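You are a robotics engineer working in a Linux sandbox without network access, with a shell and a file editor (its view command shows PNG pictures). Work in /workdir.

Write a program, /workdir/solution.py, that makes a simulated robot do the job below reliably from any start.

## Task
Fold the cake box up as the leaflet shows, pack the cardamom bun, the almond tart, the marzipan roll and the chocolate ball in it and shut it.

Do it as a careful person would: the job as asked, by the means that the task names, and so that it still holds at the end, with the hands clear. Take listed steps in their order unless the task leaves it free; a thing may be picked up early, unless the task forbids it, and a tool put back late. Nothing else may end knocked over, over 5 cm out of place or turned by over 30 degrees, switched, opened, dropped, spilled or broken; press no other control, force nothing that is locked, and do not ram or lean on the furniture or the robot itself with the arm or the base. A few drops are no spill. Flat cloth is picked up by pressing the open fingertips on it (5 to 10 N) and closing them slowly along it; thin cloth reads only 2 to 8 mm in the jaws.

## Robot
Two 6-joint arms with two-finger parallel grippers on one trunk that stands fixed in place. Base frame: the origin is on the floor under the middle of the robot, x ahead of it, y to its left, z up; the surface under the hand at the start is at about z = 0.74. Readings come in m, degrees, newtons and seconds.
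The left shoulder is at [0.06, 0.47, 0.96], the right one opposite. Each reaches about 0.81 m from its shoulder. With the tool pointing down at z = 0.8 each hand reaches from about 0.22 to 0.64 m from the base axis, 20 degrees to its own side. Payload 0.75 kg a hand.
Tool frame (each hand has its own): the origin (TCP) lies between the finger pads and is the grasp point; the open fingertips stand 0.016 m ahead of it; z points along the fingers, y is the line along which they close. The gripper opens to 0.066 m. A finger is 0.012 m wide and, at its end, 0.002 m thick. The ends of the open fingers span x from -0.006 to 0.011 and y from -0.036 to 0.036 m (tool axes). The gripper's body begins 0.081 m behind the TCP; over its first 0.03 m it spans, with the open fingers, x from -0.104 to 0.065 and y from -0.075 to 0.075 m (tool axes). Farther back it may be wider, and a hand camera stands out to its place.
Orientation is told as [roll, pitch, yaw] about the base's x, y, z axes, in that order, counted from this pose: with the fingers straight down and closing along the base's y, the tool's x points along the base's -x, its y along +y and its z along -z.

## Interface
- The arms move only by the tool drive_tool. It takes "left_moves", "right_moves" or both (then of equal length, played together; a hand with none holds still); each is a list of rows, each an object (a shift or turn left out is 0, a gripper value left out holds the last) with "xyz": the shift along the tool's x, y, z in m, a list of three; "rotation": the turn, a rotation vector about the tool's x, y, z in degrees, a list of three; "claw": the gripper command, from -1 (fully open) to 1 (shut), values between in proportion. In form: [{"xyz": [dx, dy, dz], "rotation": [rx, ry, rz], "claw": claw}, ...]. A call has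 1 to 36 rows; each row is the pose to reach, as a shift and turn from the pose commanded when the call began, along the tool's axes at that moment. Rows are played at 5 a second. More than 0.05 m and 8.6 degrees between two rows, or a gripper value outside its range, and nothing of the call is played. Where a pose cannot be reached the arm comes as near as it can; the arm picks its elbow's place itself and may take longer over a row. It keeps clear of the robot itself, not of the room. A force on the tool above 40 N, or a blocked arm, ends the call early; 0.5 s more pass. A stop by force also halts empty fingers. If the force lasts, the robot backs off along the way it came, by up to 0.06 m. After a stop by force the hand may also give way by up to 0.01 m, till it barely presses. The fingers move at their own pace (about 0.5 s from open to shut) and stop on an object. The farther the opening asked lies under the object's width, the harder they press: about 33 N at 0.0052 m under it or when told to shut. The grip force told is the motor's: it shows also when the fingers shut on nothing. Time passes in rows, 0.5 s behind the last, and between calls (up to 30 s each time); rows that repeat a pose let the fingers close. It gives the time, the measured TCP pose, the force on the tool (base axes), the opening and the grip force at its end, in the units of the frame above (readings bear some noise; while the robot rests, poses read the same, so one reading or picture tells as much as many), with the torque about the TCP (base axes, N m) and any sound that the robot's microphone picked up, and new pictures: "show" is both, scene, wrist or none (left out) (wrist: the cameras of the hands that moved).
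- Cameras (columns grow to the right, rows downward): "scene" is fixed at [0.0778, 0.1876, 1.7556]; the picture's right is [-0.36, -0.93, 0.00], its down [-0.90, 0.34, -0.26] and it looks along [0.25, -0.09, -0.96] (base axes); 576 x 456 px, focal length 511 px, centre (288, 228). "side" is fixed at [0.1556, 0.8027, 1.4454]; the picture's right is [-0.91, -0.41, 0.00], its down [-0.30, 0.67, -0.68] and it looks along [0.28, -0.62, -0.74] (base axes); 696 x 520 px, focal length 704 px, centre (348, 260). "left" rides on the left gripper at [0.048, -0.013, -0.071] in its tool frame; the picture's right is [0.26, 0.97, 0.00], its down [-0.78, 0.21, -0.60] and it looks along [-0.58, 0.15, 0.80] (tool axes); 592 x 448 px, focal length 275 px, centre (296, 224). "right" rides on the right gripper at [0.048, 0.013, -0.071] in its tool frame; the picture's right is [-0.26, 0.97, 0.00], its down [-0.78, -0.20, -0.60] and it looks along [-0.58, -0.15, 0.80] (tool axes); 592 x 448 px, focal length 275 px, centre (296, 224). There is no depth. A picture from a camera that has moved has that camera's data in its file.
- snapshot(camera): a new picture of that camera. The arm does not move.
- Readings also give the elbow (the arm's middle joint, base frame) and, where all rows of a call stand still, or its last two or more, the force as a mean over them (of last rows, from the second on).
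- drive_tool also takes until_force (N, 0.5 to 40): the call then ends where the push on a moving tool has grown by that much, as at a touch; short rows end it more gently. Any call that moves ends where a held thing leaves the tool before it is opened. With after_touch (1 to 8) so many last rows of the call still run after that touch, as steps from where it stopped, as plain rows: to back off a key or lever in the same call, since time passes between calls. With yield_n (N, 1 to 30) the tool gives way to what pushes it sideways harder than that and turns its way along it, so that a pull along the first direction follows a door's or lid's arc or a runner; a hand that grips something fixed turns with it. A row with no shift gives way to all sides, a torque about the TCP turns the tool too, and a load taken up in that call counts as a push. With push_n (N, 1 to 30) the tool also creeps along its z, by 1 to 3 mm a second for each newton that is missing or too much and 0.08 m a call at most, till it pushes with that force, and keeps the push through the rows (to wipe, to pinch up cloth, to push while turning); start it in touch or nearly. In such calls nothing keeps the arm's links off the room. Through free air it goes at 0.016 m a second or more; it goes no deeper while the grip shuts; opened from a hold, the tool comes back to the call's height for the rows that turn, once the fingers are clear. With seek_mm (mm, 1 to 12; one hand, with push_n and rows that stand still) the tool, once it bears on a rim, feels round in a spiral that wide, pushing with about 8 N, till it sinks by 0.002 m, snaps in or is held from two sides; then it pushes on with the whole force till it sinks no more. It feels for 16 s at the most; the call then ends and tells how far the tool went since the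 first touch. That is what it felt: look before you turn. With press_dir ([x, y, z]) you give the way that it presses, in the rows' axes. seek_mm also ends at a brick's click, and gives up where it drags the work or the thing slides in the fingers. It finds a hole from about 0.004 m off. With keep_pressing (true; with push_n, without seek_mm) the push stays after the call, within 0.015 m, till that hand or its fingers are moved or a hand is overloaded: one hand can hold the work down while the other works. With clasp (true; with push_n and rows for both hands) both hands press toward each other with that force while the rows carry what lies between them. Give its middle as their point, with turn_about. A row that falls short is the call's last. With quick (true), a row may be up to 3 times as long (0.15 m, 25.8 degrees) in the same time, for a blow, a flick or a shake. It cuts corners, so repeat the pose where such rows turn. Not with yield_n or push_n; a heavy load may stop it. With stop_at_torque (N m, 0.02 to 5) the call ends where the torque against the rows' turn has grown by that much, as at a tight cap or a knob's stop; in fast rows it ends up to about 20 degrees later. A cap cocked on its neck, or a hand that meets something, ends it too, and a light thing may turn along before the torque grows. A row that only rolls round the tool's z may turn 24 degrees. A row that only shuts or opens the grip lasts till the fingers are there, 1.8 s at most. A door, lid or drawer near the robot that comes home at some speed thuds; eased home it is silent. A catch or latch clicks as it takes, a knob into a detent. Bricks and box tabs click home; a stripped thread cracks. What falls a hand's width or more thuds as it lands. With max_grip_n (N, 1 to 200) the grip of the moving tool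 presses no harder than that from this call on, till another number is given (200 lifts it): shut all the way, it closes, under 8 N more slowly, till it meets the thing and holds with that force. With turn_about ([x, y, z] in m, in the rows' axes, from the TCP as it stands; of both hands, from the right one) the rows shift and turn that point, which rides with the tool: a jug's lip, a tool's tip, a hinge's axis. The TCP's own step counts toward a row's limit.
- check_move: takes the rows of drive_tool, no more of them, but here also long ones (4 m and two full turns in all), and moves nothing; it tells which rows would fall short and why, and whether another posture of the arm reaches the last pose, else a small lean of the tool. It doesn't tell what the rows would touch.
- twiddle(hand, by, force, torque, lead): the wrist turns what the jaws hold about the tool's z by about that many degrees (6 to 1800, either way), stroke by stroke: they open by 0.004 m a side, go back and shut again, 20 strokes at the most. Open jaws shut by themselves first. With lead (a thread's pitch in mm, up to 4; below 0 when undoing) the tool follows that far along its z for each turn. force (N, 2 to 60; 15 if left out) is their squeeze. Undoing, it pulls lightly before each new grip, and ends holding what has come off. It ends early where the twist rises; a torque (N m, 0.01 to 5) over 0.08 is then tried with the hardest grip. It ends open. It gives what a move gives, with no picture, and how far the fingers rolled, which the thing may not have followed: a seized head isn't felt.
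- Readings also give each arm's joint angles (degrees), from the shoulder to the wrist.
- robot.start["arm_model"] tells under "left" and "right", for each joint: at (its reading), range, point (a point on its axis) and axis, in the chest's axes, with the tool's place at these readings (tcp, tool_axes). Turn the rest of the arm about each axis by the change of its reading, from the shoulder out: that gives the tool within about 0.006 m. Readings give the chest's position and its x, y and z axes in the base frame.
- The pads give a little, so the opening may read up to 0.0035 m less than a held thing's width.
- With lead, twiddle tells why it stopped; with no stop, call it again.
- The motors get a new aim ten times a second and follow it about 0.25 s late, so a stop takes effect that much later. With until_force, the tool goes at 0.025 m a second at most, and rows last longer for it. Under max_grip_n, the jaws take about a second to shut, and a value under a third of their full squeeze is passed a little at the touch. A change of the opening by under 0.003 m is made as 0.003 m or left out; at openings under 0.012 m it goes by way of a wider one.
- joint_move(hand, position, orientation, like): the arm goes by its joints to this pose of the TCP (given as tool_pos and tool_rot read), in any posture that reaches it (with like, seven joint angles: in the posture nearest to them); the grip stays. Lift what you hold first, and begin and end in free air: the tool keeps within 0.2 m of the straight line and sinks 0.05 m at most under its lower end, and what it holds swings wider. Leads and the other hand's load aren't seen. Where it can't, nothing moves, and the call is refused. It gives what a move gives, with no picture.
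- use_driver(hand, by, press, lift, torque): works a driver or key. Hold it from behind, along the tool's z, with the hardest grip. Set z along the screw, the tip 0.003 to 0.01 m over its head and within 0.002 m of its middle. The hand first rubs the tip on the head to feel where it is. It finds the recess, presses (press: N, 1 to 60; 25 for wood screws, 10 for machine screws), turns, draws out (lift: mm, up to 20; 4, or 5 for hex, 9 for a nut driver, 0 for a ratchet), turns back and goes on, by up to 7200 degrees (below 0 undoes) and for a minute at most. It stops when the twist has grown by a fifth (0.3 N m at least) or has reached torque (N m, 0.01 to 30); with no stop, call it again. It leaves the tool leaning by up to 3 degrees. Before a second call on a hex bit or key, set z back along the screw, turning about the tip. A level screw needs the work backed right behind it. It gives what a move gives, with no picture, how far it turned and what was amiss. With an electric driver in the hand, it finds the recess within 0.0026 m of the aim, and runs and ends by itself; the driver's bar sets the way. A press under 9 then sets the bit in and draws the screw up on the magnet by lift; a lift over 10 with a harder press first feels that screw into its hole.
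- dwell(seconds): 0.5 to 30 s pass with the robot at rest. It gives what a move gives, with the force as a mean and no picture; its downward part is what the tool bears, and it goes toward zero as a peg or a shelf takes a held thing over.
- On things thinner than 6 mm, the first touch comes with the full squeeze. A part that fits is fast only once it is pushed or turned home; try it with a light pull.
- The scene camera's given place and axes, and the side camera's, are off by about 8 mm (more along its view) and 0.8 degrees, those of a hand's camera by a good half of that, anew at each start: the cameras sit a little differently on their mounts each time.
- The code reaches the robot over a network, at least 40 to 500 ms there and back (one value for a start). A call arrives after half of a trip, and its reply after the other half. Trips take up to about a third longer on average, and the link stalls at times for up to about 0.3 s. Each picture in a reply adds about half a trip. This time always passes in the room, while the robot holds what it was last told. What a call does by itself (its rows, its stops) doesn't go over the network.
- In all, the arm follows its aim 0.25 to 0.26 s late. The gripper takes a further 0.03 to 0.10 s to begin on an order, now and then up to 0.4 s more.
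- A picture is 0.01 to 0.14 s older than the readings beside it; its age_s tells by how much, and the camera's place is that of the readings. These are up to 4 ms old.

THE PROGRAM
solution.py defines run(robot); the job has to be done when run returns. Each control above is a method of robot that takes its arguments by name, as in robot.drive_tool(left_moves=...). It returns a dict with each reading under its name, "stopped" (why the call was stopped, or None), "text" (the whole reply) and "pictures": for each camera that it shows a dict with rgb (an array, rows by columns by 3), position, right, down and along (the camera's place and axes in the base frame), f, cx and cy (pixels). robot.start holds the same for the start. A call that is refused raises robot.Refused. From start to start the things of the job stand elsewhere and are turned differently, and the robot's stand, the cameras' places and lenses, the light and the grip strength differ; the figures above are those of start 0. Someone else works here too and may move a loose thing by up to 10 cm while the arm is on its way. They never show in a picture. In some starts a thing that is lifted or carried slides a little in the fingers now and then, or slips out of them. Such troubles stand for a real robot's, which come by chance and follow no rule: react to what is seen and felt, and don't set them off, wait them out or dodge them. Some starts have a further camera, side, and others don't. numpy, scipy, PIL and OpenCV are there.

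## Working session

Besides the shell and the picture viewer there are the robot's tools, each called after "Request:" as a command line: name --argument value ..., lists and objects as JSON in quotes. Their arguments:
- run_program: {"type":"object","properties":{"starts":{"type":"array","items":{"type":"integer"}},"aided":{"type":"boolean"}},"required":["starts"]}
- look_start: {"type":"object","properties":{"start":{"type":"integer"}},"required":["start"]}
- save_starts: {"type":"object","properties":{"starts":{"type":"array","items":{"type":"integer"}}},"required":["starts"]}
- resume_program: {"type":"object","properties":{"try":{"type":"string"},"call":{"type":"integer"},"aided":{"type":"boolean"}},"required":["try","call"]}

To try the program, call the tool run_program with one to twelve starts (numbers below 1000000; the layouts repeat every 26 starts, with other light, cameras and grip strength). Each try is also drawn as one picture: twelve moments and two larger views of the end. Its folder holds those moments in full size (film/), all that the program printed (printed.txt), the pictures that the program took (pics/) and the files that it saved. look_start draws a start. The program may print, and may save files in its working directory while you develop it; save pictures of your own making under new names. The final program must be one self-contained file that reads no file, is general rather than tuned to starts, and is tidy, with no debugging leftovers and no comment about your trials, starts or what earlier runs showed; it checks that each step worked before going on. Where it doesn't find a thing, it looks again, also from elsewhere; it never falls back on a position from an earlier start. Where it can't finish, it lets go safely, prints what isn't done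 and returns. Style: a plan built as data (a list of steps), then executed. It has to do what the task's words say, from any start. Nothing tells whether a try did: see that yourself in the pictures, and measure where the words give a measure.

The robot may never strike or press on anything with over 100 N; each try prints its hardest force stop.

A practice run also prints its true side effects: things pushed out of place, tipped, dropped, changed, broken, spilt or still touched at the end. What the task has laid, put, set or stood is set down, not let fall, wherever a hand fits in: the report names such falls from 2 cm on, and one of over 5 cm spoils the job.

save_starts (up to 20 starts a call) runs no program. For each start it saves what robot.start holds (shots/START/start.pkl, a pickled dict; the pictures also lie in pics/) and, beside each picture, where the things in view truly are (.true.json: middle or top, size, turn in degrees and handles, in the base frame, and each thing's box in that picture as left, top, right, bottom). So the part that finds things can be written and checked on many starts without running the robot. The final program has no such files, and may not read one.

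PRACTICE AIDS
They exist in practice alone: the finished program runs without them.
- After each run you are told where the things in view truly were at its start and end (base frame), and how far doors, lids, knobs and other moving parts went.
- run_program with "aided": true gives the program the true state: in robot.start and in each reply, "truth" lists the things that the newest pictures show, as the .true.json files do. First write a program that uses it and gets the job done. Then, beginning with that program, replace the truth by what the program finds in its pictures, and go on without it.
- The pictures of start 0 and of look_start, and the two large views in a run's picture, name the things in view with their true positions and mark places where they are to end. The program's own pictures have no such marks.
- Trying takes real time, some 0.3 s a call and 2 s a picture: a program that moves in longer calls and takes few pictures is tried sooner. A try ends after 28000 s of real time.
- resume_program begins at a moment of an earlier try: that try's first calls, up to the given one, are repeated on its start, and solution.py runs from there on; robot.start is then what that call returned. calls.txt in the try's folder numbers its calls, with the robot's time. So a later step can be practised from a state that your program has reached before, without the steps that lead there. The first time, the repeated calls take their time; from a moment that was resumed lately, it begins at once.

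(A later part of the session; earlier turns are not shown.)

```bash
cd /workdir; cat dev/prim3.py dev/prim4.py dev/prim5.py dev/prim6.py
```

```text
def borne(A):
    J=fk(A.h,A.qm,True)[:3,1]; return (-J@A.F-2*A.sl[1]-.9*A.sl[2])/-J[2]
class Press:
    "one hand bears on the table with about N newtons; pose(row, n) gives a way point"
    def __init__(s,b,h,N,pose): s.b=b; s.h=h; s.A=b.arm[h]; s.N=N; s.n=N*.7; s.pose=pose; s.tr=[]
    def go(s,rows,chunk=3,hold=0,gain=.45,show='none',vel=.04,**kw):
        for i in range(0,len(rows),chunk):
            last=i+chunk>=len(rows)
            r=s.b.go(**{s.h:[s.pose(x,s.n) for x in rows[i:i+chunk]]},vel=vel,w=8.01,hold=hold*last,show=show if last else 'none',**kw)
            if r['stopped'] and 'held' not in r['stopped']: s.n*=.75; s.tr.append('X'); continue
            s.e=min(s.N-borne(s.A),(32-np.linalg.norm(s.A.F))*1.5); s.n=np.clip(s.n+np.clip(s.e*gain,-6,6),3,50); s.tr.append(f'{borne(s.A):.0f}')
    def build(s,row):
        s.e=9
        for i in range(6):
            s.go([row],hold=1,gain=.9)
            if abs(s.e)<2.5: break
        s.tr=[f'n{s.n:.0f}']
    def off(s,up=.08):
        p,R=s.A.des; s.b.go(**{s.h:[(p,R),(p+[0,0,up],R)]},show='wrist',hold=1); s.b.refit('scene')
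def seat(b,f,N,d,th=0,w=66):
    def pose(row,n):
        th,w,g=row; return (f.at(d,3+2*cs(th)[1]),f.O(th),None if g is None else g/1000,f.F(0,-n),-f.sg*w/2000)
    p,R,_,_,o=pose((th,w,w),0)
    b.jgo(**{f.h:(p+[0,0,.07]-R[:,1]*o,R,w/1000)})
    b.go(**{f.h:[(p+[0,0,.01],R,None,None,o)]},free=True,hold=1)
    b.go(**{f.h:[(p,R,None,None,o)]},vel=.004)
    P=Press(b,f.h,N,pose); P.build((th,w,None)); return P
def leave(P,th):
    w=P.A.w*1000; ws=np.linspace(w,66,max(3,int(th/7)+2))[1:]; P.n*=.55
    P.go([(th,ws[0],ws[0])]+[(a,x,x) for a,x in zip(ramp(th,0,len(ws)),ws)],chunk=30,max_grip_n=200); P.off()
def first4(b,f,N=24,G=10,D=4,top=34):
    A=b.arm[f.h]; L=f.L; w=min(66,L+D+5); w1=L+D; a=-1.3; P=seat(b,f,N,-D,a,w)
    drop=lambda: -np.radians(tilt(b,f))*w; tq=lambda: A.T@A.R[:,0]*f.sg; T0=tq()
    for i in range(12):
        if abs(tq()-T0)>.35 and drop()>1.9 or drop()>2.9: break
        a-=np.clip((2.2-drop())*.6,.25,.7); P.go([(a,w,None)],hold=1,gain=.3)
    o=[P.tr[0],f'a{a:.1f} {drop():.1f}:{tq()-T0:.2f}']; P.tr=[]
    P.go([(a,x,w1-10) for x in (w,(w+w1)/2,w1)],hold=6,max_grip_n=G)
    o+=[f'| {A.w*1000-w1:.1f}/{A.gf:.0f} {drop():.1f}']
    for c in ramp(a,top,6):
        w=A.w*1000
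        if A.gf<2 and w<w1-D-2 or w<w1-8: break
        P.go([(x,w,None) for x in ramp(a,c,6 if a<10 else 3)],chunk=9,show='wrist' if c>top-1 else 'none'); a=c
        o+=[f'{A.w*1000-w1:.1f}/{A.gf:.0f}']
    m=f.ang(); tr=P.tr[:]; leave(P,max(a,1)); log('---',b.n,short(f),G,*o,'F',*tr,m,'=>',f.ang())
def again(b,f,N=22,G=6,top=45,Dm=22,wait=1,most=None):
    A=b.arm[f.h]; L=f.L; rho=f.ang(); D=min(Dm,61-L*cs(rho)[0],rho*.6); P=seat(b,f,N,-D)
    least=0 if most is None else D*cs(top)[0]+L*cs(most-top)[0]-3
    w=D+L*cs(rho)[0]; P.go([(0,x,least) for x in ramp(66,w,3)],hold=6,max_grip_n=G); o=[f'D{D:.0f} {A.w*1000-w:.0f}/{A.gf:.0f} |']
    e=np.sqrt(max(0,L*L-min(L,A.w*1000-D+1)**2))
    def wid(t): c,s=cs(t); return D*c+np.sqrt(max(4,L*L-(e+D*s)**2))
    for a,c in zip(np.linspace(0,top,7),ramp(0,top,6)):
        k=A.w*1000-wid(a); P.go([(t,max(3,wid(t)+k),None) for t in ramp(a,c,3)]); o+=[f'{A.w*1000:.0f}/{A.gf:.0f}']
    P.go([(top,A.w*1000,None)],hold=wait*5,show='wrist'); m=f.ang(); tr=P.tr[:]
    leave(P,top); log('---',b.n,'  again',*o,'F',*tr,m,'=>',f.ang())
def fold(b,f,goal=152,N=19,G=20,top=42,wait=6):
    A=b.arm[f.h]; D=min(42,60-f.L*cs(f.ang())[0]); P=seat(b,f,N,-D); w=(D-1)*cs(goal)[1]/cs(goal-top)[1]
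    P.go([(t,66,None) for t in ramp(0,top,10)],chunk=2)
    P.go([(top,x,x) for x in ramp(66,w,12)],hold=3,max_grip_n=G); o=[goal,f'D{D:.0f} w{w:.0f}',st(b,f),'F',*P.tr]
    b.dwell(wait); b.snap('left'); sd=f.name.split()[0]; o+=['|',f.ang()]; P.n*=.6
    P.go([(top,x,x) for x in ramp(w,66,6)]+[(t,66,None) for t in ramp(top,0,6)],chunk=30,max_grip_n=200); P.off()
    log('---',b.n,'  fold',*o,'=>',f.ang(),b.ang(sd+' front ear') if 'side' in f.name else '',np.round(b.c[:2]*1000))
def ear(b,sx,sy,a1=160,R=44,N=22,h='left',wait=3,r=28,lift=7):
    name=('right' if sx>0 else 'left')+(' back' if sy>0 else ' front')+' ear'; A=b.arm[h]; side=name.split()[0]+' side'
    ab=b.ang(name); a0=max(0,ab); out=max(0,50*cs(b.ang(side))[0])
    u=lambda a: np.array([-sx*cs(a)[1],sy*cs(a)[0]]); O=np.array([sx*91.4,sy*73.3]); Pt=O+R*u(a1)
    hd=lambda v: np.degrees(np.arctan2(v[1],v[0])); sl=hd(u(a0-80))
    path=[]; aa=np.linspace(a0,a1-5,15)
    for a in aa:
        C=O+np.interp(a,[a0,a1],[r,R])*u(a)+(3+max(0,out*cs(a)[0])*.5)*u(a-90); v=C-Pt; path.append((hd(v),min(66,np.linalg.norm(v))))
    S=np.degrees(np.unwrap(np.radians([sl]+[p[0] for p in path]))); Wd=[66]+[p[1] for p in path]
    def pose(row,n=0,z=3):
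        s,w,a=row; d=np.array(cs(s)); k=np.array([sx*np.interp(a,[35,90],[-7,3]),0]); v=k-d*(k@d)+lift*d
        return (b.W(*Pt,z),b.B@lean(hd(v),np.linalg.norm(v),s+180*flip),w/1000,[0,0,-n],(-1 if flip==0 else 1)*w/2000)
    cost=[]
    for flip in (0,1):
        try: cost.append(abs(np.unwrap([A.toq(*pose((s,0,0))[:2])[5] for s in S])).max())
        except ValueError: cost.append(9)
    flip=int(np.argmin(cost)); r0=(sl,66,a0)
    p,Rr,_,_,o=pose(r0,z=85); b.jgo(**{h:(p-Rr[:,1]*o,Rr,.066)})
    b.go(**{h:[pose(r0,z=12)]},free=True,hold=1,vel=.02); b.go(**{h:[pose(r0)]},vel=.004)
    P=Press(b,h,N,pose); P.build(r0); o=[flip,round(ab)]; rows=list(zip(S[1:],Wd[1:],aa))
    P.go(rows[:9],vel=.025,show='wrist'); o+=[round(b.ang(name)),round(b.ang(side))]
    P.go(rows[9:],vel=.025,hold=wait*5,show='wrist'); o+=['|',round(b.ang(name)),round(b.ang(side)),f'{A.w*1000:.0f}/{A.gf:.0f} F',*P.tr]
    k=int(np.argmin(np.abs(aa-.52*a1))); s=S[1+k]; w=min(66,Wd[1+k]+12); P.n*=.7
    P.go([(a,x,99) for a,x in zip(ramp(S[-1],s,6),ramp(Wd[-1],w,6))],chunk=9,vel=.02); P.off(.085)
    log('---',b.n,name,*o,'=>',b.ang(name),b.ang(side),np.round(b.c[:2]*1000),round(rvec(b.B)[2]))
def raise_(b,F,home,goal,yaw=0,tol=.012):
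    k=0
    for i in range(9):
        a=F(b).ang()
        if a>=goal: return True
        place(b,home,yaw,tol)
        if a<7: first4(b,F(b),G=(9,8,11)[i%3],top=34 if F is not IW else 44)
        elif a<62: again(b,F(b))
        else:
            fold(b,F(b),min(160,max(140,goal+67+3*k))); k+=1
            if k>2: return
def auto(robot,*cks):
    "the checkpoint whose time fits robot.start"
    def t(c):
        d,n=c.split('/'); return float([l for l in open(f'/workdir/runs/{d}/calls.txt') if l.split()[0]==n][0].split()[1])
    return load(robot,min(cks,key=lambda c:abs(t(c)-robot.start['time_s'])))
def anchor(b,x=0,y=45,N=22,a=27):
    p=b.W(x,y,3); R=b.B@lean(-90,a,90); b.jgo(left=(p+[0,0,.08],R,0)); b.go(left=[(p+[0,0,.01],R)],free=True,hold=1); b.go(left=[(p,R)],vel=.004)
    P=Press(b,'left',N,lambda row,n:(p,R,None,[0,0,-n])); P.build(0); return P
V=lambda a: np.array(cs(a))
def aslant(f,lam): return f.O(-lam)@rv([0,-f.sg*min(7,lam/4),0])
def wedge(b,x0=0,lam=42,spin=90):
    f=Flap(b,'front wall',x0,-76.5,-90,61,spin,'right')
    def row(u,z,Fu=0,Fz=0): return (f.at(u,z),aslant(f,lam),.066,f.F(Fu,Fz),f.sg*.033)
    e=60+54*cs(b.ang('inner wall')+b.ang('wall top'))[0]
    p,R,_,_,o=row(e+8,70); b.jgo(right=(p-R[:,1]*o,R,.066)); b.go(right=[row(e+8,14)],free=True,hold=1,vel=.02)
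    arc=lambda a: row(*(48*V(a)+2*V(a-90)+[0,1.5]),*(min(5,a/8)*V(a+90)))
    for tag,rows in (('in',[row(e+6,4),row(e-12,4)]),('up',[row(88,22,-1,2)]),('root',[row(66,4,-2,0)]),('w30',[row(57,8,-2,2),row(49,18,-2,3),arc(30)]),('w60',[arc(45),arc(60)]),('w88',[arc(75),arc(88)])):
        b.go(right=rows,vel=.01,hold=2 if tag!='w88' else 10,show='wrist'); tell(b,tag)
    b.go(right=[row(*(48*V(a)+2*V(a-90)+[0,1.5])) for a in (70,50)]+[row(50,34),row(95,85)],vel=.02,hold=1,show='wrist'); tell(b,'free')
def over(b,x0=-50,ell=36,spin=270,G=9):
    f=Flap(b,'front wall',x0,-76.5,-90,61,spin,'right'); A=b.arm['right']
    def row(u,z,lam,w,Fu=0,Fz=0,g=None): return (f.at(u,z),aslant(f,lam),(w if g is None else g)/1000,f.F(Fu,Fz),-f.sg*w/2000)
    def cfg(h0,rel,lam,w=None,F=4,out=0):
        ell=np.interp(rel,[90,120,155],[28,36,46]); h1=min(90,(rel-20)*.65); psi=h0+rel; H1=53.2*V(h0)+[0,1.5]; H2=H1+6.7*V(h0+h1)
        p=H2+ell*V(psi)+(out+3.5+(52-ell)*np.tan(np.radians(np.clip(113-lam-psi,0,40))))*V(psi-90)
        if w is None: j=V(-lam); n=V(h0-90); w=max((H1+2*n-p)@j,(2-(p-[0,1.5])@n)/(j@n))
        return row(*p,lam,w,*(F*V(min(psi+90,h0+185))))
    h0=b.ang('front wall'); rel=b.ang('inner wall')+b.ang('wall top')
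    p,R=cfg(h0,rel,30,0,0,20)[:2]; b.go(right=[(b.arm['right'].des[0]+[0,0,.03],b.arm['right'].des[1])]); b.jgo(right=(p+[0,0,.07],R,0)); b.go(right=[(p,R)],free=True,hold=1,vel=.02)
    steps=[('h88',[cfg(h0+5,rel+3,30,0,1),cfg(70,rel+12,30,0,3),cfg(88,max(55,rel+20),30,0)],{}),
        ('r90',[cfg(89,70,27,30),cfg(89,90,22,None)],{}),('r120',[cfg(89,105,17,None),cfg(89,120,12)],dict(max_grip_n=14)),
        ('r150',[cfg(89,135,7,F=6),cfg(89,150,3,F=8)],{}),('low',[row(-27,10,0,31,0,-3)],{}),
        ('sq15',[row(-22,10,0,24,0,-1,g=0)],dict(max_grip_n=15)),('sq22',[row(-16,10,0,18,g=0)],dict(max_grip_n=22)),('sq33',[row(-9,10,0,10,g=0)],dict(max_grip_n=200))]
    for tag,rows,kw in steps:
        r=b.go(right=rows,vel=.008,hold=4,show='wrist',**kw); tell(b,tag); b.save(str(b.n),True)
        if 'click' in r['text']: break
        if r['stopped'] and 'held' not in r['stopped']: return False
    return True
def ridge(b,u=-5):
    unpress(b,'left',.09); b.refit('scene'); tell(b,'unanchored')
    for x,az,a in ((60,-90,20),(65,-115,25),(70,-125,30),(75,-135,30),(75,-110,35)):
        p=b.W(x,-76.5-u,59.5); R=b.B@lean(az,a,180)
        try: b.jgo(left=(p+[0,0,.03],R,0)); b.go(left=[(p+[0,0,.008],R)],free=True,hold=1,show='wrist'); break
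        except ValueError as e: log('---',x,az,a,str(e)[:150])
    b.go(left=[(p,R)],vel=.004)
    for n in (8,14,20,26,32):
        b.go(left=[(p-[0,0,n/10000],R,None,b.B@[0,.15*n,-n])],hold=3,show='wrist'); tell(b,f'press{n} {borne(b.arm["left"]):.0f}','left')
    b.save(str(b.n),True); b.go(left=[(p,R),(p+[0,0,.05],R)],hold=1,show='wrist'); tell(b,'unpressed')
    p,R=b.arm['right'].des; b.go(right=[(p,R,.014),(p,R,.022)],hold=3,show='wrist',max_grip_n=200); tell(b,'open'); b.save(str(b.n),True)

def unstraddle(b):
    p,R=b.arm['right'].des; b.go(right=[(p,R,.014),(p,R,.022)],hold=3,show='wrist',max_grip_n=200); tell(b,'open')
    b.go(right=[(p,R,.04),(p+[0,0,.1],R)],hold=3,show='wrist'); tell(b,'up'); unpress(b,'left',.09); b.refit('scene'); tell(b,'free')
def tl(b,tag,h='left'):
    A=b.arm[h]; p,R=A.tip(A.qm); c,B=b.frame()
    log('---',b.n,tag,*[round(b.ang(n)) for n in ('back wall','lid','lid flap')],'|',*[round(b.ang(n)) for n in ('right lid wing','left lid wing','right back ear','left back ear','right side','left side')],'|',*[round(b.ang(n)) for n in ('front wall','wall top','inner wall')],np.round(B.T@(p-c)*1000),np.round(B.T@A.F),'box',np.round(c[:2]*1000),round(rvec(B)[2]),b.truth['cake box']['tilt'] or '')
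def onridge(b,N,x=0,y=-73.2,a=25,spin=180):
    p=b.W(x,y,57); R=b.B@lean(90,a,spin)@rv([0,0,0]); b.jgo(right=(p+[0,0,.06],R,0)); b.go(right=[(p+[0,0,.008],R)],free=True,hold=1); b.go(right=[(p,R)],vel=.004)
    P=Press(b,'right',N,lambda row,n:(p,R,None,[0,0,-n])); P.n=8; P.build(0); return P
def straddle(b,x=-45,G=20):
    R=b.B@lean(90,0,270); p=b.W(x,-73.2,12); b.jgo(right=(p+[0,0,.08],R,.035)); b.go(right=[(p,R)],free=True,hold=1,vel=.015); b.go(right=[(p,R,0,[0,0,-6])],hold=5,max_grip_n=G)
def lidpt(b0,b1,s,d=0): return 53.4*V(b0)+s*V(b0+b1)+d*V(b0+b1+90)+[0,1.5]
def floor(b,x=-35,y=20,N=24,a=22):
    p=b.W(x,y,3); R=b.B@lean(90,a,90); b.jgo(right=(p+[0,0,.09],R,0)); b.go(right=[(p+[0,0,.01],R)],free=True,hold=1); b.go(right=[(p,R)],vel=.004)
    P=Press(b,'right',N,lambda row,n:(p,R,None,[0,0,-n])); P.build(0); return P
def lidup(b,x0=0,s=123):
    f=Flap(b,'back wall',x0,76.6,90,196,90); phi=b.ang('lid flap')
    def held(b1,w,up=0):
        v,z=lidpt(0,b1,143)+(22+up)*V(b1+phi); return (f.at(v,z),f.O(phi-90+b1*.8),w/1000)
    b.jgo(left=held(0,34,70)); b.go(left=[held(0,34)],free=True,hold=1,vel=.015); b.go(left=[held(0,0)],hold=5,max_grip_n=10)
    b.go(left=[held(a,0)+([0,0,1.5],) for a in (6,12,18,24,30,35)],vel=.012,hold=3,show='wrist'); b.snap('scene'); tl(b,'lift')
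    b.go(left=[held(24,0),held(13,0),held(13,40),held(13,40),held(13,40,60)],vel=.015,hold=1,show='wrist',max_grip_n=200); b.snap('scene'); tl(b,'back')
    def row(v,z,lam=45,F=(0,0),w=66,g=None): return (f.at(v,z),f.O(-lam),(w if g is None else g)/1000,f.F(*F),f.sg*w/2000)
    b0,b1=b.ang('back wall'),b.ang('lid'); e=lidpt(b0,b1,143); z=max(5,e[1]-16)
    p,R,_,_,o=row(e[0]+25,110); b.jgo(left=(p-R[:,1]*o,R,.066)); b.go(left=[row(e[0]+14,z)],free=True,hold=1,vel=.02)
    on=lambda b0,b1,lam=45,F=(0,0),w=66,g=None: row(*lidpt(b0,b1,s,-2),lam,F,w,g)
    pull=lambda b0,b1,F: on(b0,b1,90-b0-b1,F,6,0)
    for tag,rows,kw in (('in',[row(e[0]-19,z)],{}),('l85',[on(2,a,F=1.5*V(a+90)) for a in (b1+6,30,42,54,66,76,85)],{}),
        ('fold',[on(2,85,45,w=w) for w in (50,35,24)],dict(max_grip_n=16)),('grip',[on(2,83,l,w=w) for l,w in ((35,18),(25,13),(15,9))]+[on(2,80,8,w=6,g=0)],{}),
        ('p30',[pull(a,k,6*V(a+90)) for a,k in ((10,74),(20,66),(30,58))],{}),('p60',[pull(a,k,5*V(a+90)) for a,k in ((45,45),(60,33))],{}),('p90',[pull(a,k,4*V(a+90)) for a,k in ((75,20),(90,8))],{})):
        b.go(left=rows,vel=.012,hold=4 if tag!='p90' else 20,show='wrist',**kw); b.snap('scene'); tl(b,tag+f' {b.arm["left"].w*1000:.0f}/{b.arm["left"].gf:.0f}')
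    b.go(left=[pull(a,k,(0,0)) for a,k in ((75,10),(60,12),(47,13))],vel=.015,hold=1)
    p,R=b.arm['left'].des; b.go(left=[on(47,13,30,w=w) for w in (25,45,66)]+[row(*(lidpt(47,13,s,-2)+60*V(45)),30)],vel=.02,hold=1,show='wrist',max_grip_n=200); b.refit('scene'); tl(b,'free')
def stopper(b,x=0,z=40,y=-82):
    p=b.W(x,y,z); R=b.B@lean(90,45,180); b.jgo(right=(p+[0,0,.1],b.B@lean(90,25,135))); b.jgo(right=(p+b.B@[0,-.03,.05],R,.066)); b.go(right=[(p+b.B@[0,-.01,0],R)],free=True,hold=1); b.go(right=[(p,R)],hold=1,vel=.005)
def shut(b,x0=0,s=58):
    f=Flap(b,'back wall',x0,76.6,90,196,90)
    def row(b0,b1,F=2,d=-3,s=s):
        lam=np.interp(b0+b1,[60,100,170],[55,45,15]); return (f.at(*lidpt(b0,b1,s,d)),f.O(-lam),0,f.F(*(F*V(b0+b1+90))))
    b0,b1=b.ang('back wall'),b.ang('lid'); p,R=row(b0,b1,0,-30,s+20)[:2]; p0,R0_=b.arm['left'].des
    b.go(left=[(p0+b.B@[0,.05,0],R0_,0)]); b.go(left=[(p+b.B@[0,.05,.02],R),row(b0,b1,0,-12,s+4)],free=True,hold=1,vel=.025)
    for tag,rows in (('s100',[row(a,k,s=s-j) for a,k,j in ((60,b1+2,1),(75,b1+4,2),(90,b1+6,3))]),('s125',[row(91,k,s=s-3) for k in (27,35)]),('s140',[row(91,k,s=s-2) for k in (42,50)]),('s152',[row(91,k,3) for k in (56,62)]),
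        ('s160',[row(91,70,3)]),('s168',[row(91,78,3)]),('s180',[row(91,k,4) for k in (84,90)]),('press10',[row(91,90,10)]),('press20',[row(91,90,20)])):
        b.go(left=rows,vel=.008,hold=3,show='wrist'); b.snap('scene'); tl(b,tag); b.save(str(b.n),True)
    b.dwell(10); b.go(left=[row(90,90,0),row(90,80,0),row(90,65,0),row(90,50,0)],hold=3,show='wrist',vel=.01); b.snap('scene'); tl(b,'released')
def BW(b,x0=0): return Flap(b,'back wall',x0,76.6,90,196,90)
def stage(b,tag,h='left',**kw):
    r=b.go(show='wrist',**kw); b.snap('scene'); tl(b,tag+f' {b.arm[h].w*1000:.0f}/{b.arm[h].gf:.0f}',h); return r
def hoist(b):
    f=BW(b); phi=b.ang('lid flap')
    def held(b0,b1,phi,w=0,F=0,up=0): return (f.at(*(lidpt(b0,b1,143)+(20+up)*V(b0+b1+phi))),f.O(b0+b1+phi-90),w/1000,f.F(*(F*V(b0+b1+15))))
    b.jgo(left=held(0,0,phi,34,0,70)[:3]); b.go(left=[held(0,0,phi,34)],free=True,hold=1,vel=.015); b.go(left=[held(0,0,phi)],hold=5,max_grip_n=200)
    stage(b,'lift',left=[held(a,8,np.interp(a,[0,50],[phi,45]),F=min(4,a/4)) for a in (6,12,20,30)],vel=.015,hold=2)
    stage(b,'pull',left=[held(a,8,k,F=4) for a,k in ((42,45),(52,43),(62,40))],vel=.015,hold=5)
    b.go(left=[held(45,7,45,F=2),held(24,3,phi),held(24,3,phi,36),held(24,3,phi,36),held(24,3,phi,36,0,50)],vel=.015,hold=1); b.refit('left','scene'); tl(b,'hoisted')
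def backup(b,lam=50):
    f=BW(b); b0,b1=b.ang('back wall'),b.ang('lid'); e=lidpt(b0,b1,143)
    row=lambda p,F=(0,0): (f.at(*p),f.O(-lam),0,f.F(*F))
    on=lambda a,k,F=0: row(lidpt(a,k,127,-4),F*V(a+k+70))
    p,R=b.arm['left'].des; b.go(left=[(p+b.B@[0,.06,0],R,0)]); b.go(left=[row(e+[45,30]),row(e+[16,-26])],free=True,hold=1,vel=.025)
    stage(b,'b65',left=[on(a,b1+4,1.5) for a in np.linspace(b0-3,65,5)],vel=.02,hold=1)
    stage(b,'b91',left=[on(a,12,2) for a in (75,85,94)],vel=.015,hold=15)
    b.go(left=[on(a,6) for a in (80,65,50,38)]+[row(lidpt(38,6,127,-4)+[40,0])],vel=.025,hold=1); b.refit('left','scene'); tl(b,'backed')
def close(b,H=4.5):
    f=BW(b); b0,b1=b.ang('back wall'),b.ang('lid'); L=b.arm['left']; Rr=b.arm['right']
    def wall(a,F=0,lam=58,w=0,Fz=0,out=0): return (f.at(*(44*V(a)+(3+out)*V(a-90)+[0,1.5])),f.O(-lam),w/1000,f.F(-F,Fz+F*.4*cs(a)[0]),f.sg*w/2000)
    def on(a,k,s,F=0,out=0): return (f.at(*lidpt(a,k,s,-3.5-out)),f.O(-68),.066,f.F(*(F*V(a+k+90))),-f.sg*.033)
    ps,Rs=Rr.des; stop=lambda F:[(ps,Rs,None,b.B@[0,F,0])]
    p,R,_,_,o=on(b0,b1,75,0,10); b.go(left=[(p+b.B@[0,.085,.01],R,.066,None,o)],free=True,vel=.025); b.go(left=[(p,R,.066,None,o)],free=True,hold=1,vel=.02)
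    dn=np.array([0,0,-1.5]); low=lambda r:r[:3]+(r[3]+dn,r[4])
    stage(b,'b68',left=[on(b0+3,b1,75,1),low(on(68,b1+4,70,1.5))],vel=.01,hold=2); tl(b,'   r','right')
    stage(b,'b91',left=[low(on(80,b1+7,64,2)),low(on(90,b1+10,58,2.5))],right=stop(.5)+stop(1),vel=.01,hold=2); tl(b,'   r','right')
    stage(b,'wall',left=[wall(91,H,64,66,-1.5)],right=stop(H-1),vel=.006,hold=2); tl(b,'   r','right')
    for lam in (46,33): stage(b,f'lam{lam}',left=[wall(91,H,lam,66,-2)],w=2.5,hold=2)
    stage(b,'relax',left=[wall(91,1,31,66,-2)],right=stop(0),hold=2); b.refit('scene')
def tuck(b,want=106):
    f=BW(b); Rr=b.arm['right']; L=b.arm['left']; Rs=Rr.des[1]
    b0,b1,phi=[b.ang(n) for n in ('back wall','lid','lid flap')]; e=lidpt(b0,b1,143); al=b0+b1+phi
    row=lambda p,F=(0,0): (f.at(*p),Rs,None,f.F(*F))
    on=lambda a,d=0,F=0: row(e+29*V(a)+(5+d)*V(a-90),(F,0))
    pl,Rl=L.des; o=f.sg*.033; left=lambda R,Fy,Fz:[(pl+Rl[:,1]*o,R,None,f.F(-Fy,-Fz),o)]
    b.go(right=[row((-190,45)),on(al,18)],free=True,hold=1,vel=.015)
    stage(b,'flap','right',right=[on(al),on((al+250)/2,0,1),on(250,0,2)],vel=.008,hold=2)
    F=2; v=-76.6-66
    for i in range(4):
        y=(b.B.T@(Rr.tip(Rr.qm)[0]-L.tip(L.qm)[0]-L.tip(L.qm)[1][:,1]*o))[1]*1000+3; err=v-y
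        if err<1.5: break
        F+=min(2,err*.15); stage(b,f'in {err:.1f} {F:.1f}','right',right=[row((v,on(262)[0][2]*1000-740),(F,0))],left=left(Rl,F,2),vel=.006,hold=2)
    stage(b,'down','right',right=[row((v,61),(F,-2))],left=left(f.O(-20),F,2),vel=.006,w=3,hold=2)
    stage(b,'off','right',right=[row((v-22,66)),row((v-26,110))],left=left(f.O(-20),1,3),vel=.012,hold=1)
    stage(b,'lam9',left=left(f.O(-9),1,4),w=3,hold=2)
    stage(b,'top','right',right=[row((-120,110)),row((-120,80))],vel=.015,hold=1,free=True)
    stage(b,'press','right',right=[row((-120,55),(0,-8))],vel=.006,hold=5)
    p,R=L.des; b.go(left=[(p+b.B@[0,.008,.004],R),(p+b.B@[0,.08,.12],R)],hold=1,vel=.02); b.dwell(15); b.refit('scene'); tl(b,'held')
    stage(b,'gone','right',right=[row((-120,58)),row((-130,100)),row((-200,170))],vel=.008,hold=1)
    for t in (5,25): b.dwell(t); b.snap('scene'); tl(b,'end')
SLOTS=[('cardamom bun',22,32,151),('almond tart',-22,-15,174),('marzipan roll',50,-14,155),('chocolate ball',-46,38,205)]
def pack(b,name,x,y,sp,G=3):
    A=b.arm['right']; b.snap('scene'); t=b.truth[name]; l,w,_=t['size']; c=np.array([*t['centre'][:2],.752]); up=np.array([0,0,1.])
    for lam in (20,23,26,29,32):
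        Rp=b.B@lean(sp-90,lam,sp); pp=b.W(x,y,11.5)
        try: qp=A.toq(pp,Rp); A.toq(pp+up*.075,Rp); break
        except ValueError: pass
    best=[]
    for s in (t['yaw']+np.array([90,-90]) if l>w+.005 else np.arange(0,360,20)):
        try: q=A.toq(c,lean(s-90,lam,s))
        except ValueError: continue
        if abs(q[4])>.3: best.append((np.abs(q-qp)[3:].sum(),s))
    s=min(best)[1]; R=lean(s-90,lam,s); wide=min(.066,w+.02)
    b.jgo(right=(c+up*.07,R,wide)); b.go(right=[(c+up*.03,R)],free=True,hold=1,show='wrist'); b.go(right=[(c,R)],vel=.008,hold=1,free=True)
    r=b.go(right=[(c,R,0)],hold=9,max_grip_n=G,show='wrist'); o=[lam,round(s),f'{A.w*1000:.1f}/{A.gf:.1f}',np.round((A.tip(A.qm)[0]-c)*1000,1)]
    b.go(right=[(c+up*.075,R)],vel=.015,show='wrist'); o+=[f'{A.w*1000:.1f}/{A.gf:.1f}',b.truth[name]['centre'],b.truth[name]['tilt']]
    b.jgo(right=(pp+up*.075,Rp)); b.go(right=[(pp+up*.015,Rp)],vel=.012,free=True,hold=1); b.go(right=[(pp,Rp)],vel=.005,hold=1,show='wrist'); o+=[f'{A.w*1000:.1f}/{A.gf:.1f}',np.round((A.tip(A.qm)[0]-pp)*1000,1),b.truth[name]['centre'][2]]
    b.go(right=[(pp,Rp,A.w+.009)],hold=3); b.go(right=[(pp-Rp[:,2]*.02,Rp),(pp+up*.085-Rp[:,2]*.02,Rp)],vel=.015,hold=1,show='wrist',max_grip_n=200); b.refit('scene')
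    t=b.truth[name]; log('---',b.n,name,*o,'=>',np.round(b.B.T@(t['centre']-b.c)*1000),t['tilt'],np.round(b.c[:2]*1000))
```

```bash
cd /workdir; cat dev/e43.py; echo ------; cat dev/e49.py; echo -----; cat dev/e44.py dev/e45.py; cat dev/dry.py
```

```text
def prefix2(robot):
    b=prefixL(robot); b.jgo(left=(np.array([0.30,0.42,0.98]),R0)); W=b.W; B=b.B
    for p,R in [(W(40,-150,130),lean(90,20,90)),(W(40,-60,100),lean(70,40,130)),(W(0,-70,110),lean(110,35,180)),(W(0,-100,90),lean(90,35,60)),(W(-20,-170,110),lean(90,5,170)),(W(-30,-160,120),lean(120,20,0))]:
        try: b.jgo(right=(p,B@R,0.066),show='wrist')
        except ValueError as e: log('--- skip',str(e)[:80])
    a=b.arm['right']; a.x=calibrate('right',[p for p in b.shots if p['cam']=='right'],b.c,b.B); a.des=a.tip(a.q)
    b.jgo(right=(np.array([0.30,-0.35,0.98]),R0)); return b
def upright(b,sx):
    carry(b,b.c[:2],rvec(b.B)[2],sx)
def run(robot):
    b=prefix2(robot)
    with quiet():
      try:
        P1=(.36,.19); P2=(.418,.21)
        raise_(b,RS,P1,60,tol=.025); raise_(b,RW,(.36,.15),65,6,.02); raise_(b,LF_,(.37,.16),65,3,.03)
        raise_(b,LS,P2,60); raise_(b,LW,P2,65); raise_(b,IW,P2,7,tol=.02)
        P1=(.39,.22)
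        raise_(b,LS,P1,86,tol=.018); raise_(b,RS,P1,86,tol=.03)
        for sx,sy in ((-1,1),(-1,-1),(1,1),(1,-1)):
            place(b,P1 if sx<0 else (.36,.225),tol=.02); ear(b,sx,sy)
        upright(b,-1); carry(b,(.335,.11),-5); b.refit('scene'); log('---',b.n,'done')
      except ValueError as e: log('---',b.n,str(e)[:200])
------
def run(robot):
    b=auto(robot,'062_start48/1554')
    with quiet():
      try:
        carry(b,(.41,.2),0); fold(b,LW(b),152); carry(b,(.37,.15),3)
        for i in range(4):
            if b.ang('lid flap')<42: again(b,LF_(b),most=98)
        carry(b,(.335,.11),-5); b.refit('scene'); tl(b,'creased')
        anchor(b,-20); b.refit('scene'); tell(b,'anchored'); wedge(b); b.refit('scene')
        over(b); unstraddle(b)
        P=onridge(b,20); b.snap('right'); tell(b,'ridge'); P.off(); tell(b,'off')
        b.jgo(left=(np.array([0.33,0.35,0.95]),R0)); P=floor(b,N=19); b.refit('scene'); hoist(b); backup(b); P.off(.1)
        for s in SLOTS: pack(b,*s)
        stopper(b); b.refit('scene'); close(b); tuck(b)
      except ValueError as e: log('---',b.n,str(e)[:300])
-----
def run(robot):
    b=auto(robot,'062_start28/989','062_start45/1181','062_start48/1554')
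    with quiet():
      try:
        anchor(b,-20); b.refit('scene'); tell(b,'anchored'); wedge(b); b.refit('scene')
        over(b); unstraddle(b)
      except ValueError as e: log('---',b.n,str(e)[:300])
def run(robot):
    b=auto(robot,'064_start45/1242')
    with quiet():
      try:
        P=onridge(b,20); b.snap('right'); tell(b,'ridge'); P.off(); tell(b,'off'); b.jgo(right=(np.array([0.30,-0.25,0.98]),R0))
        carry(b,(.40,.2),0); fold(b,LW(b),156); fold(b,LF_(b),170); carry(b,(.335,.11),-5); b.jgo(left=(np.array([0.33,0.35,0.95]),R0))
        straddle(b); b.refit('scene'); lidup(b); away(b,'right')
        onridge(b,18,-40,-77,42); b.refit('scene'); shut(b)
      except ValueError as e: log('---',b.n,str(e)[:300])
"dry run of solution.py on a perfect arm: python3 dev/dry.py  (catches reach errors and typos)"
import os,sys,tempfile,numpy as np
src=open('/workdir/solution.py').read(); os.chdir(tempfile.mkdtemp()); G={}; exec(compile(src,'solution.py','exec'),G)
class Fake:
    t=0
    def rd(s,**k):
        b=s.b; r={'time_s':round(s.t,1),'text':'','stopped':None,'pictures':{c:{'rgb':np.zeros((4,4,3),'u1')} for c in ('scene','side','left','right')}}
        for h,a in b.arm.items():
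            p,R=G['fk'](h,a.q); q=np.degrees(a.q*G['SG'][h])
            r.update({h+'_tool_pos':p,h+'_tool_rot':G['Rot'].from_matrix(R@G['R0'].T).as_euler('xyz',degrees=True),h+'_joint angles':[q[0],q[1],0,*q[2:]],h+'_ft_force':[0,0,0],h+'_width':s.w.get(h,.066),h+'_finger_force':0})
        return r
    w={}
    def drive_tool(s,**k):
        for h in ('left','right'):
            for row in k.get(h+'_moves',[]):
                if 'claw' in row: s.w[h]=(1-row['claw'])*.033
        s.t+=.2*len(k.get('left_moves') or k.get('right_moves'))+.9; return s.rd()
    def check_move(s,**k): return {'text':''}
    def snapshot(s,**k): return s.rd()
    def dwell(s,seconds): s.t+=seconds; return s.rd()
F=Fake(); ld=G['load']
def load(r,f):
    F.b=ld(r,f); F.b.frame=lambda:(F.b.c,F.b.B); return F.b
G['load']=load; lg=G['log']
def log(*a):
    t=' '.join(map(str,a))
    if 'reach' in t or 'WARN' in t: print(t[:200])
G['log']=log
st=G['Arm'].step; seen=set()
def step(s,p,R,F_=None,off=0):
    r=st(s,p,R,F_,off); q=np.degrees(s.q); k=(s.h,tuple(np.round(p*30)))
    m=[n for n,c in (('q2',q[1]>67),('q5',abs(q[4])<10),('q4',abs(q[3])>165),('q6',abs(q[5])>168),('q3',q[2]<22)) if c]
    if m and k not in seen: seen.add(k); print('near limit',m,s.h,np.round(p,3),np.round(q))
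    return r
G['Arm'].step=step
def wrap(n):
    o=G[n]
    def g(b,f,*a,**k):
        o(b,f,*a,**k); t=b.truth.setdefault('cake box '+f.name,{'now':0}); t['now']+=24; return True
    G[n]=g
for n in ('first','again'):
    if n in G: wrap(n)
if 'ear' in G:
    oe=G['ear']
    def ge(b,sx,sy,*a,**k):
        oe(b,sx,sy,*a,**k); t=b.truth.setdefault('cake box '+('right' if sx>0 else 'left')+(' back' if sy>0 else ' front')+' ear',{'now':0}); t['now']+=36
    G['ear']=ge
G['run'](F); print('dry ok',round(F.t),'s')
```

```bash
cd /workdir; grep -n -A22 "^def place" dev/prim2.py; grep -n "^def " dev/prim2.py; cat fin/t_data.py fin/t_fit.py fin/t_cakes0.py; free -g; nproc
```

```text
62:def place(b,home,yaw=0,tol=.012):
63-    for i in range(3):
64-        if np.linalg.norm(b.c[:2]-home)<tol and abs(rvec(b.B)[2]-yaw)<7: return
65-        if b.ang('right side')>50: carry(b,home,yaw)
66-        else: drag(b,home,yaw,pt=(0,30),spin=90)
67-def raise_(b,F,home,goal,yaw=0):
68-    for i in range(9):
69-        a=F(b).ang()
70-        if a>=goal: return True
71-        place(b,home,yaw,.016)
72-        if a<7: first4(b,F(b),G=(10,8,12)[i%3])
73-        elif a<55: again(b,F(b))
74-        else: fold(b,F(b),min(160,max(140,goal+66+(3 if a>80 else 0))))
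75-def ear(b,sx,sy,a1=160,R=44,N=22,h='left',wait=2,r=28,lift=7):
76-    name=('right' if sx>0 else 'left')+(' back' if sy>0 else ' front')+' ear'; A=b.arm[h]; side=name.split()[0]+' side'
77-    ab=b.ang(name); a0=max(0,ab); out=max(0,50*cs(b.ang(side))[0])
78-    u=lambda a: np.array([-sx*cs(a)[1],sy*cs(a)[0]]); O=np.array([sx*91.4,sy*73.3]); P=O+R*u(a1)
79-    hd=lambda v: np.degrees(np.arctan2(v[1],v[0])); sl=hd(u(a0-80))
80-    path=[]; aa=np.linspace(a0,a1-7,15)
81-    for a in aa:
82-        C=O+np.interp(a,[a0,a1],[r,R])*u(a)+(3+max(0,out*cs(a)[0])*.5)*u(a-90); v=C-P; path.append((hd(v),min(66,np.linalg.norm(v))))
83-    S=np.degrees(np.unwrap(np.radians([sl]+[p[0] for p in path]))); Wd=[66]+[p[1] for p in path]
84-    def pose(s,w,flip,z=3,F=None,a=0):
1:def borne(A):
3:def bear(b,h,pose,N):
13:def seat(b,f,N,d,th=-3.0,w=.066):
19:def stroke(b,f,rows,n,pull,**kw):
23:def nudge(A,n,N): e=N-borne(A); return np.clip(n+np.clip(np.sign(e)*max(0,abs(e)-4)*.6,-5,5),3,58)
24:def IW(b): return Flap(b,'inner wall',0,-136.4,-90,51.6,90)
25:def short(f): return ''.join(k[0] for k in f.name.split())
26:def first4(b,f,N=25,G=10,D=4,stops=(10,21,32)):
45:def again(b,f,N=22,G=8,top=46,Dm=22,wait=1):
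54:def fold(b,f,goal=152,D=38,N=22,G=20,top=45,wait=6):
62:def place(b,home,yaw=0,tol=.012):
67:def raise_(b,F,home,goal,yaw=0):
75:def ear(b,sx,sy,a1=160,R=44,N=22,h='left',wait=2,r=28,lift=7):
"dataset: for each checkpoint the last wrist picture, the scene picture and the truth"
import sys,glob,os,json,pickle,re
sys.path.insert(0,'/workdir/fin')
exec(open('/workdir/fin/a_geom.py').read()+open('/workdir/fin/b_box.py').read())
from PIL import Image
MO={'left':np.array([48.15,-12.66,-70.75])/1000,'right':np.array([48.15,12.66,-70.75])/1000}
MR={h:Rotation.from_matrix(np.array([[0.256*s,0.9667,0],[-0.7755,0.2054*s,-0.597],[-0.5771,0.1528*s,0.8023]]).T).as_matrix() for h,s in (('left',1),('right',-1))}
def loadpic(f):
    d=json.load(open(f[:-4]+'.json')); d['rgb']=np.array(Image.open(f).convert('RGB')); return d
def tname(n): return 'cake box '+{'flap':'lid flap','right wing':'right lid wing','left wing':'left lid wing'}.get(n,n)
def state_of(ck):
    T=ck['truth']; return np.r_[ck['c'][:2]*1000,turn_of(ck['B'])[2],[sum(T.get(tname(k),{'now':0})['now'] for k in [n]+['wall top']*(n=='inner wall')) for n in CREASES]]
def wrist(h,d,q,x):
    p=Picture(h,d,q); tp,tR=forward(h,q+joint_errors(x,q)); p.place=tp+tR@(MO[h]+x[:3]); p.axes=tR@cv2.Rodrigues(np.array(x[3:6]))[0]@MR[h]; return p
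def items(run):
    D=f'/workdir/runs/{run}'; calls=[l.split() for l in open(D+'/calls.txt')]; snaps=[int(c[0]) for c in calls if c[-1]=='snapshot']
    pics=sorted(glob.glob(D+'/pics/*.png'),key=lambda f:int(os.path.basename(f).split('_')[0])); J=[json.load(open(f[:-4]+'.json')) for f in pics]
    num=lambda f:int(os.path.basename(f).split('_')[0]); off=max(num(p) for p in pics if p.endswith('scene.png'))-snaps[-1]
    for f in sorted(glob.glob(D+'/[0-9]*.ck'),key=lambda f:int(os.path.basename(f)[:-3])):
        ck=pickle.load(open(f,'rb')); out=None
        for h in ('left','right'):
            q=ck['arm'][h]['qm']; tp,tR=forward(h,q); o=tp+tR@MO[h]
            c=[i for i,(p,j) in enumerate(zip(pics,J)) if p.endswith(h+'.png') and np.linalg.norm(o-j['position'])<.0025 and np.linalg.norm((tR@MR[h])[:,2]-j['along'])<.012 and i+1<len(pics) and pics[i+1].endswith('scene.png') and abs(num(p)-ck['n']-off)<30]
            if c and out is None: out=(h,min(c,key=lambda i:abs(num(pics[i])+1-ck['n']-off)))
        yield ck,(out and (out[0],pics[out[1]],pics[out[1]+1]))
def draw(p,state,k=1,col=(255,0,0)):
    im=cv2.resize(p.rgb,None,fx=k,fy=k); o=outline_in(p,state[None])
    for (u,v),d in zip(p.project(o.places),o.due): cv2.circle(im,(int((u+.5)*k),int((v+.5)*k)),1,col if d else (0,0,255),-1)
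    return im
def scene_pose(start):
    p=Picture('scene',loadpic(f'/workdir/runs/062_start{start}/pics/003_scene.png'))
    b=[t for f in glob.glob(f'/workdir/shots/{start%26}/pics/*.true.json') for t in (lambda d:d if isinstance(d,list) else d['things'])(json.load(open(f))) if t['name']=='cake box'][0]
    S=np.zeros(16); S[:3]=[b['centre'][0]*1000,b['centre'][1]*1000,b['yaw']]
    o,R,m=locate_camera(p,S,np.array([*b['centre'][:2],TABLE]),(.012,.012)); print('scene',m); return o,R
def sheet(ims,cols=3,n=9):
    ims=[cv2.resize(i,(592,448)) for i in ims[:n]]; ims+=[ims[0]*0]*(-len(ims)%cols); Image.fromarray(np.vstack([np.hstack(ims[i:i+cols]) for i in range(0,len(ims),cols)])).save('/workdir/v/a.png')
if __name__=='__main__':
    for r in ('062_start28','062_start45','062_start48','071_start48','070_start45'):
        I=list(items(r)); print(r,len(I),sum(bool(b) for a,b in I))
exec(open('/workdir/fin/t_data.py').read().split("if __name__")[0])
import time
np.set_printoptions(precision=1,suppress=True,linewidth=220)
rng=np.random.default_rng(1); ims=[]; E=[]; T0=time.process_time()
for run in sys.argv[1].split(','):
    prev=None; sc=scene_pose(int(run.split('start')[1]))
    for ck,m in items(run):
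        S=state_of(ck)
        if m and prev is not None and abs(S[SLOT['back wall']])<2:
            h=m[0]; p=wrist(h,loadpic(m[1]),ck['arm'][h]['qm'],ck['arm'][h]['x']); ps=Picture('scene',loadpic(m[2])); ps.place,ps.axes=sc
            k=max(range(3,16),key=lambda i:abs(S[i]-prev[i])); nm=CREASES[k-3]; s0=prev.copy(); s0[:3]=S[:3]+rng.normal(size=3)*[4,4,2]; sd=nm.split()[0]
            if 'ear' in nm and S[k]>30: free=[{sd+' side':(60,100)},{nm:(-20,110)}]
            elif 'ear' in nm or 'side' in nm and S[k]>80: nm=sd+' side'; k=SLOT[nm]; free=[{nm:(40,105)},{sd+' front ear':(-45,10)},{sd+' back ear':(-45,10)}]
            else: free=[{nm:(-3,110)}]
            t=time.process_time(); f=fit_box([p,ps] if '-s' in sys.argv else [p],s0,free); t=time.process_time()-t
            e=f.state-S; E.append(np.r_[e[:3],e[k],t]); ks=[SLOT[n] for g in free for n in g]
            if abs(e[ks]).max()>4 or abs(e[:2]).max()>2.5:
                print(run[-2:],ck['n'],f'{nm:16s}',S[ks],'e',e[ks],f.doubt[ks],f'n{f.edges[INDEX[nm]]:3d} pose',e[:3],f.doubt[:3],f'm{f.match:.2f}')
                ims.append(draw(p,f.state)); cv2.putText(ims[-1],f"{run[-2:]} {ck['n']}",(5,20),0,.6,(0,255,0),2)
        prev=S
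print(len(E),np.median(np.abs(E),0),np.percentile(np.abs(E),90,0))
if ims: sheet(ims[-6:] if "-l" in sys.argv else ims)
exec(open('/workdir/fin/t_data.py').read().split("if __name__")[0])
def truth(s):
    return {t['name']:t for f in glob.glob(f'/workdir/shots/{s}/pics/*.true.json') for t in (lambda d:d if isinstance(d,list) else d['things'])(json.load(open(f)))}
ims=[]
for s in range(26):
    st=pickle.load(open(f'/workdir/shots/{s}/start.pkl','rb')); T=truth(s); C=[T[n]['centre'] for n in ('cardamom bun','almond tart','marzipan roll','chocolate ball','cake tray') if n in T]
    c=np.mean(C,0) if C else [.4,-.2]; g=np.stack(np.meshgrid(c[0]+np.linspace(.15,-.15,230),c[1]+np.linspace(.15,-.15,230),indexing='ij'),-1)
    p=Picture('scene',st['pictures']['scene']); im=np.nan_to_num(p.top_view(p.rgb,g,.76)).astype('u1'); cv2.putText(im,str(s),(3,14),0,.5,(255,0,0),1); ims.append(im)
    print(s,[(n[:3],T[n]['size'][:2],T[n]['tilt']) for n in ('cardamom bun','almond tart','marzipan roll','chocolate ball') if n in T]) if s<5 else 0
ims+=[ims[0]*0]*2; Image.fromarray(np.vstack([np.hstack(ims[i:i+7]) for i in range(0,28,7)])).save('/workdir/v/a.png')
               total        used        free      shared  buff/cache   available
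Mem:               3           0           3           0           0           3
Swap:              0           0           0
2
```

```bash
cd /workdir; cat dev/kin.py | head -60; grep -n "^def " dev/vis0.py; ls runs | tail -15; ls shots | wc -l; ls shots/0 shots/0/pics
```

```text
import numpy as np, cv2, pickle, os, time, sys
from scipy.spatial.transform import Rotation as Rot
np.set_printoptions(precision=4, suppress=True, linewidth=200)
R0 = np.diag([-1., 1., -1.])
def rpy2R(a): return Rot.from_euler('xyz', a, degrees=True).as_matrix() @ R0
def rv(v): return cv2.Rodrigues(np.radians(np.array(v,float)))[0]
def rvec(R): return Rot.from_matrix(R).as_rotvec(degrees=True)
def unit(v): v=np.array(v,float); return v/np.linalg.norm(v)
def axes(z, y):
    z=unit(z); y=np.array(y,float); y=unit(y-z*(y@z)); return np.column_stack([np.cross(y,z),y,z])
def Rx(a): c,s=np.cos(a),np.sin(a); return np.array([[1,0,0],[0,c,-s],[0,s,c]])
def Ry(a): c,s=np.cos(a),np.sin(a); return np.array([[c,0,s],[0,1,0],[-s,0,c]])
def Rz(a): c,s=np.cos(a),np.sin(a); return np.array([[c,-s,0],[s,c,0],[0,0,1]])
RT=np.array([[0,0,1],[0,1,0],[-1,0,0.]])
SH={'left':np.array([0.06,0.47,0.96]),'right':np.array([0.06,-0.47,0.96])}
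SG={'left':np.array([-1,1,1,-1,1,-1.]),'right':np.ones(6)}
LU=np.hypot(0.3,0.05955); AU=np.arctan2(0.05955,0.3); LF=0.3; LT=0.1998
QLO=np.radians([-175,-104,2,-175,-105,-175]); QHI=np.radians([175,70,178,175,126,175])
def qread(h,r): return np.radians(np.array(r[h+'_joint angles'])[[0,1,3,4,5,6]])*SG[h]
def fk(h,q,jac=False):
    A=Rz(q[0]); e=SH[h]+A@Ry(q[1])@[0.05955,0,0.3]; F=A@Ry(q[1]+q[2]-np.pi/2); w=e+F[:,0]*LF
    G=F@Rx(q[3]); H=G@Ry(q[4]); R=H@Rx(q[5])@RT; p=w+R[:,2]*LT
    if not jac: return p,R
    ax=[np.array([0,0,1.]),A[:,1],A[:,1],F[:,0],G[:,1],H[:,0]]; pt=[SH[h],SH[h],e,w,w,w]
    return np.array([np.r_[np.cross(a,p-o),a] for a,o in zip(ax,pt)]).T
def ik(h,p,R,near):
    w=p-R[:,2]*LT-SH[h]; a=np.arctan2(w[1],w[0]); r=np.hypot(w[0],w[1]); d=np.linalg.norm(w)
    if d>LU+LF-1e-4: return None
    b=np.arctan2(r,w[2])-np.arccos((LU**2+d*d-LF**2)/(2*LU*d)); el=np.pi-np.arccos((LU**2+LF**2-d*d)/(2*LU*LF))
    q2=b-AU; q3=el+AU
    M=(Rz(a)@Ry(q2+q3-np.pi/2)).T@R@RT.T
    best=None
    for sg in (1,-1):
        q5=sg*np.arccos(np.clip(M[0,0],-1,1)); q4=np.arctan2(sg*M[1,0],-sg*M[2,0]); q6=np.arctan2(sg*M[0,1],sg*M[0,2])
        q=np.array([a,q2,q3,q4,q5,q6])
        if best is None or np.abs(q-near).sum()<np.abs(best-near).sum(): best=q
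    return best
6:def segments(half=HALF,slot=SLOT):
12:def samples(seg,step=4):
20:def pts(seg,I,T):
23:def camof(p): return np.array(p['position']),np.column_stack([unit(p['right']),unit(p['down']),unit(p['along'])])
24:def project(p,o,R,P):
26:def look(im,uv): return map_coordinates(im,[uv[...,1],uv[...,0]],order=1,mode='constant',cval=np.nan)
27:def prep(p):
33:def find(p,o,R,P,N,rng):
44:def moved(o,R,x,piv):
46:def fitcam(p,P,N,piv,sig=(0.006,0.07),rng=np.random.default_rng(0)):
61:def frame_of(T):
060_start48
061_start29
061_start48
062_start28
062_start45
062_start48
063_start45
064_start45
065_start45
066_start45
067_start45
068_start45
069_start45
070_start45
071_start48
26
shots/0:
pics
start.pkl

shots/0/pics:
000_left.json
000_left.png
000_left.true.json
000_right.json
000_right.png
000_right.true.json
000_scene.json
000_scene.png
000_scene.true.json
000_side.json
000_side.png
000_side.true.json
```

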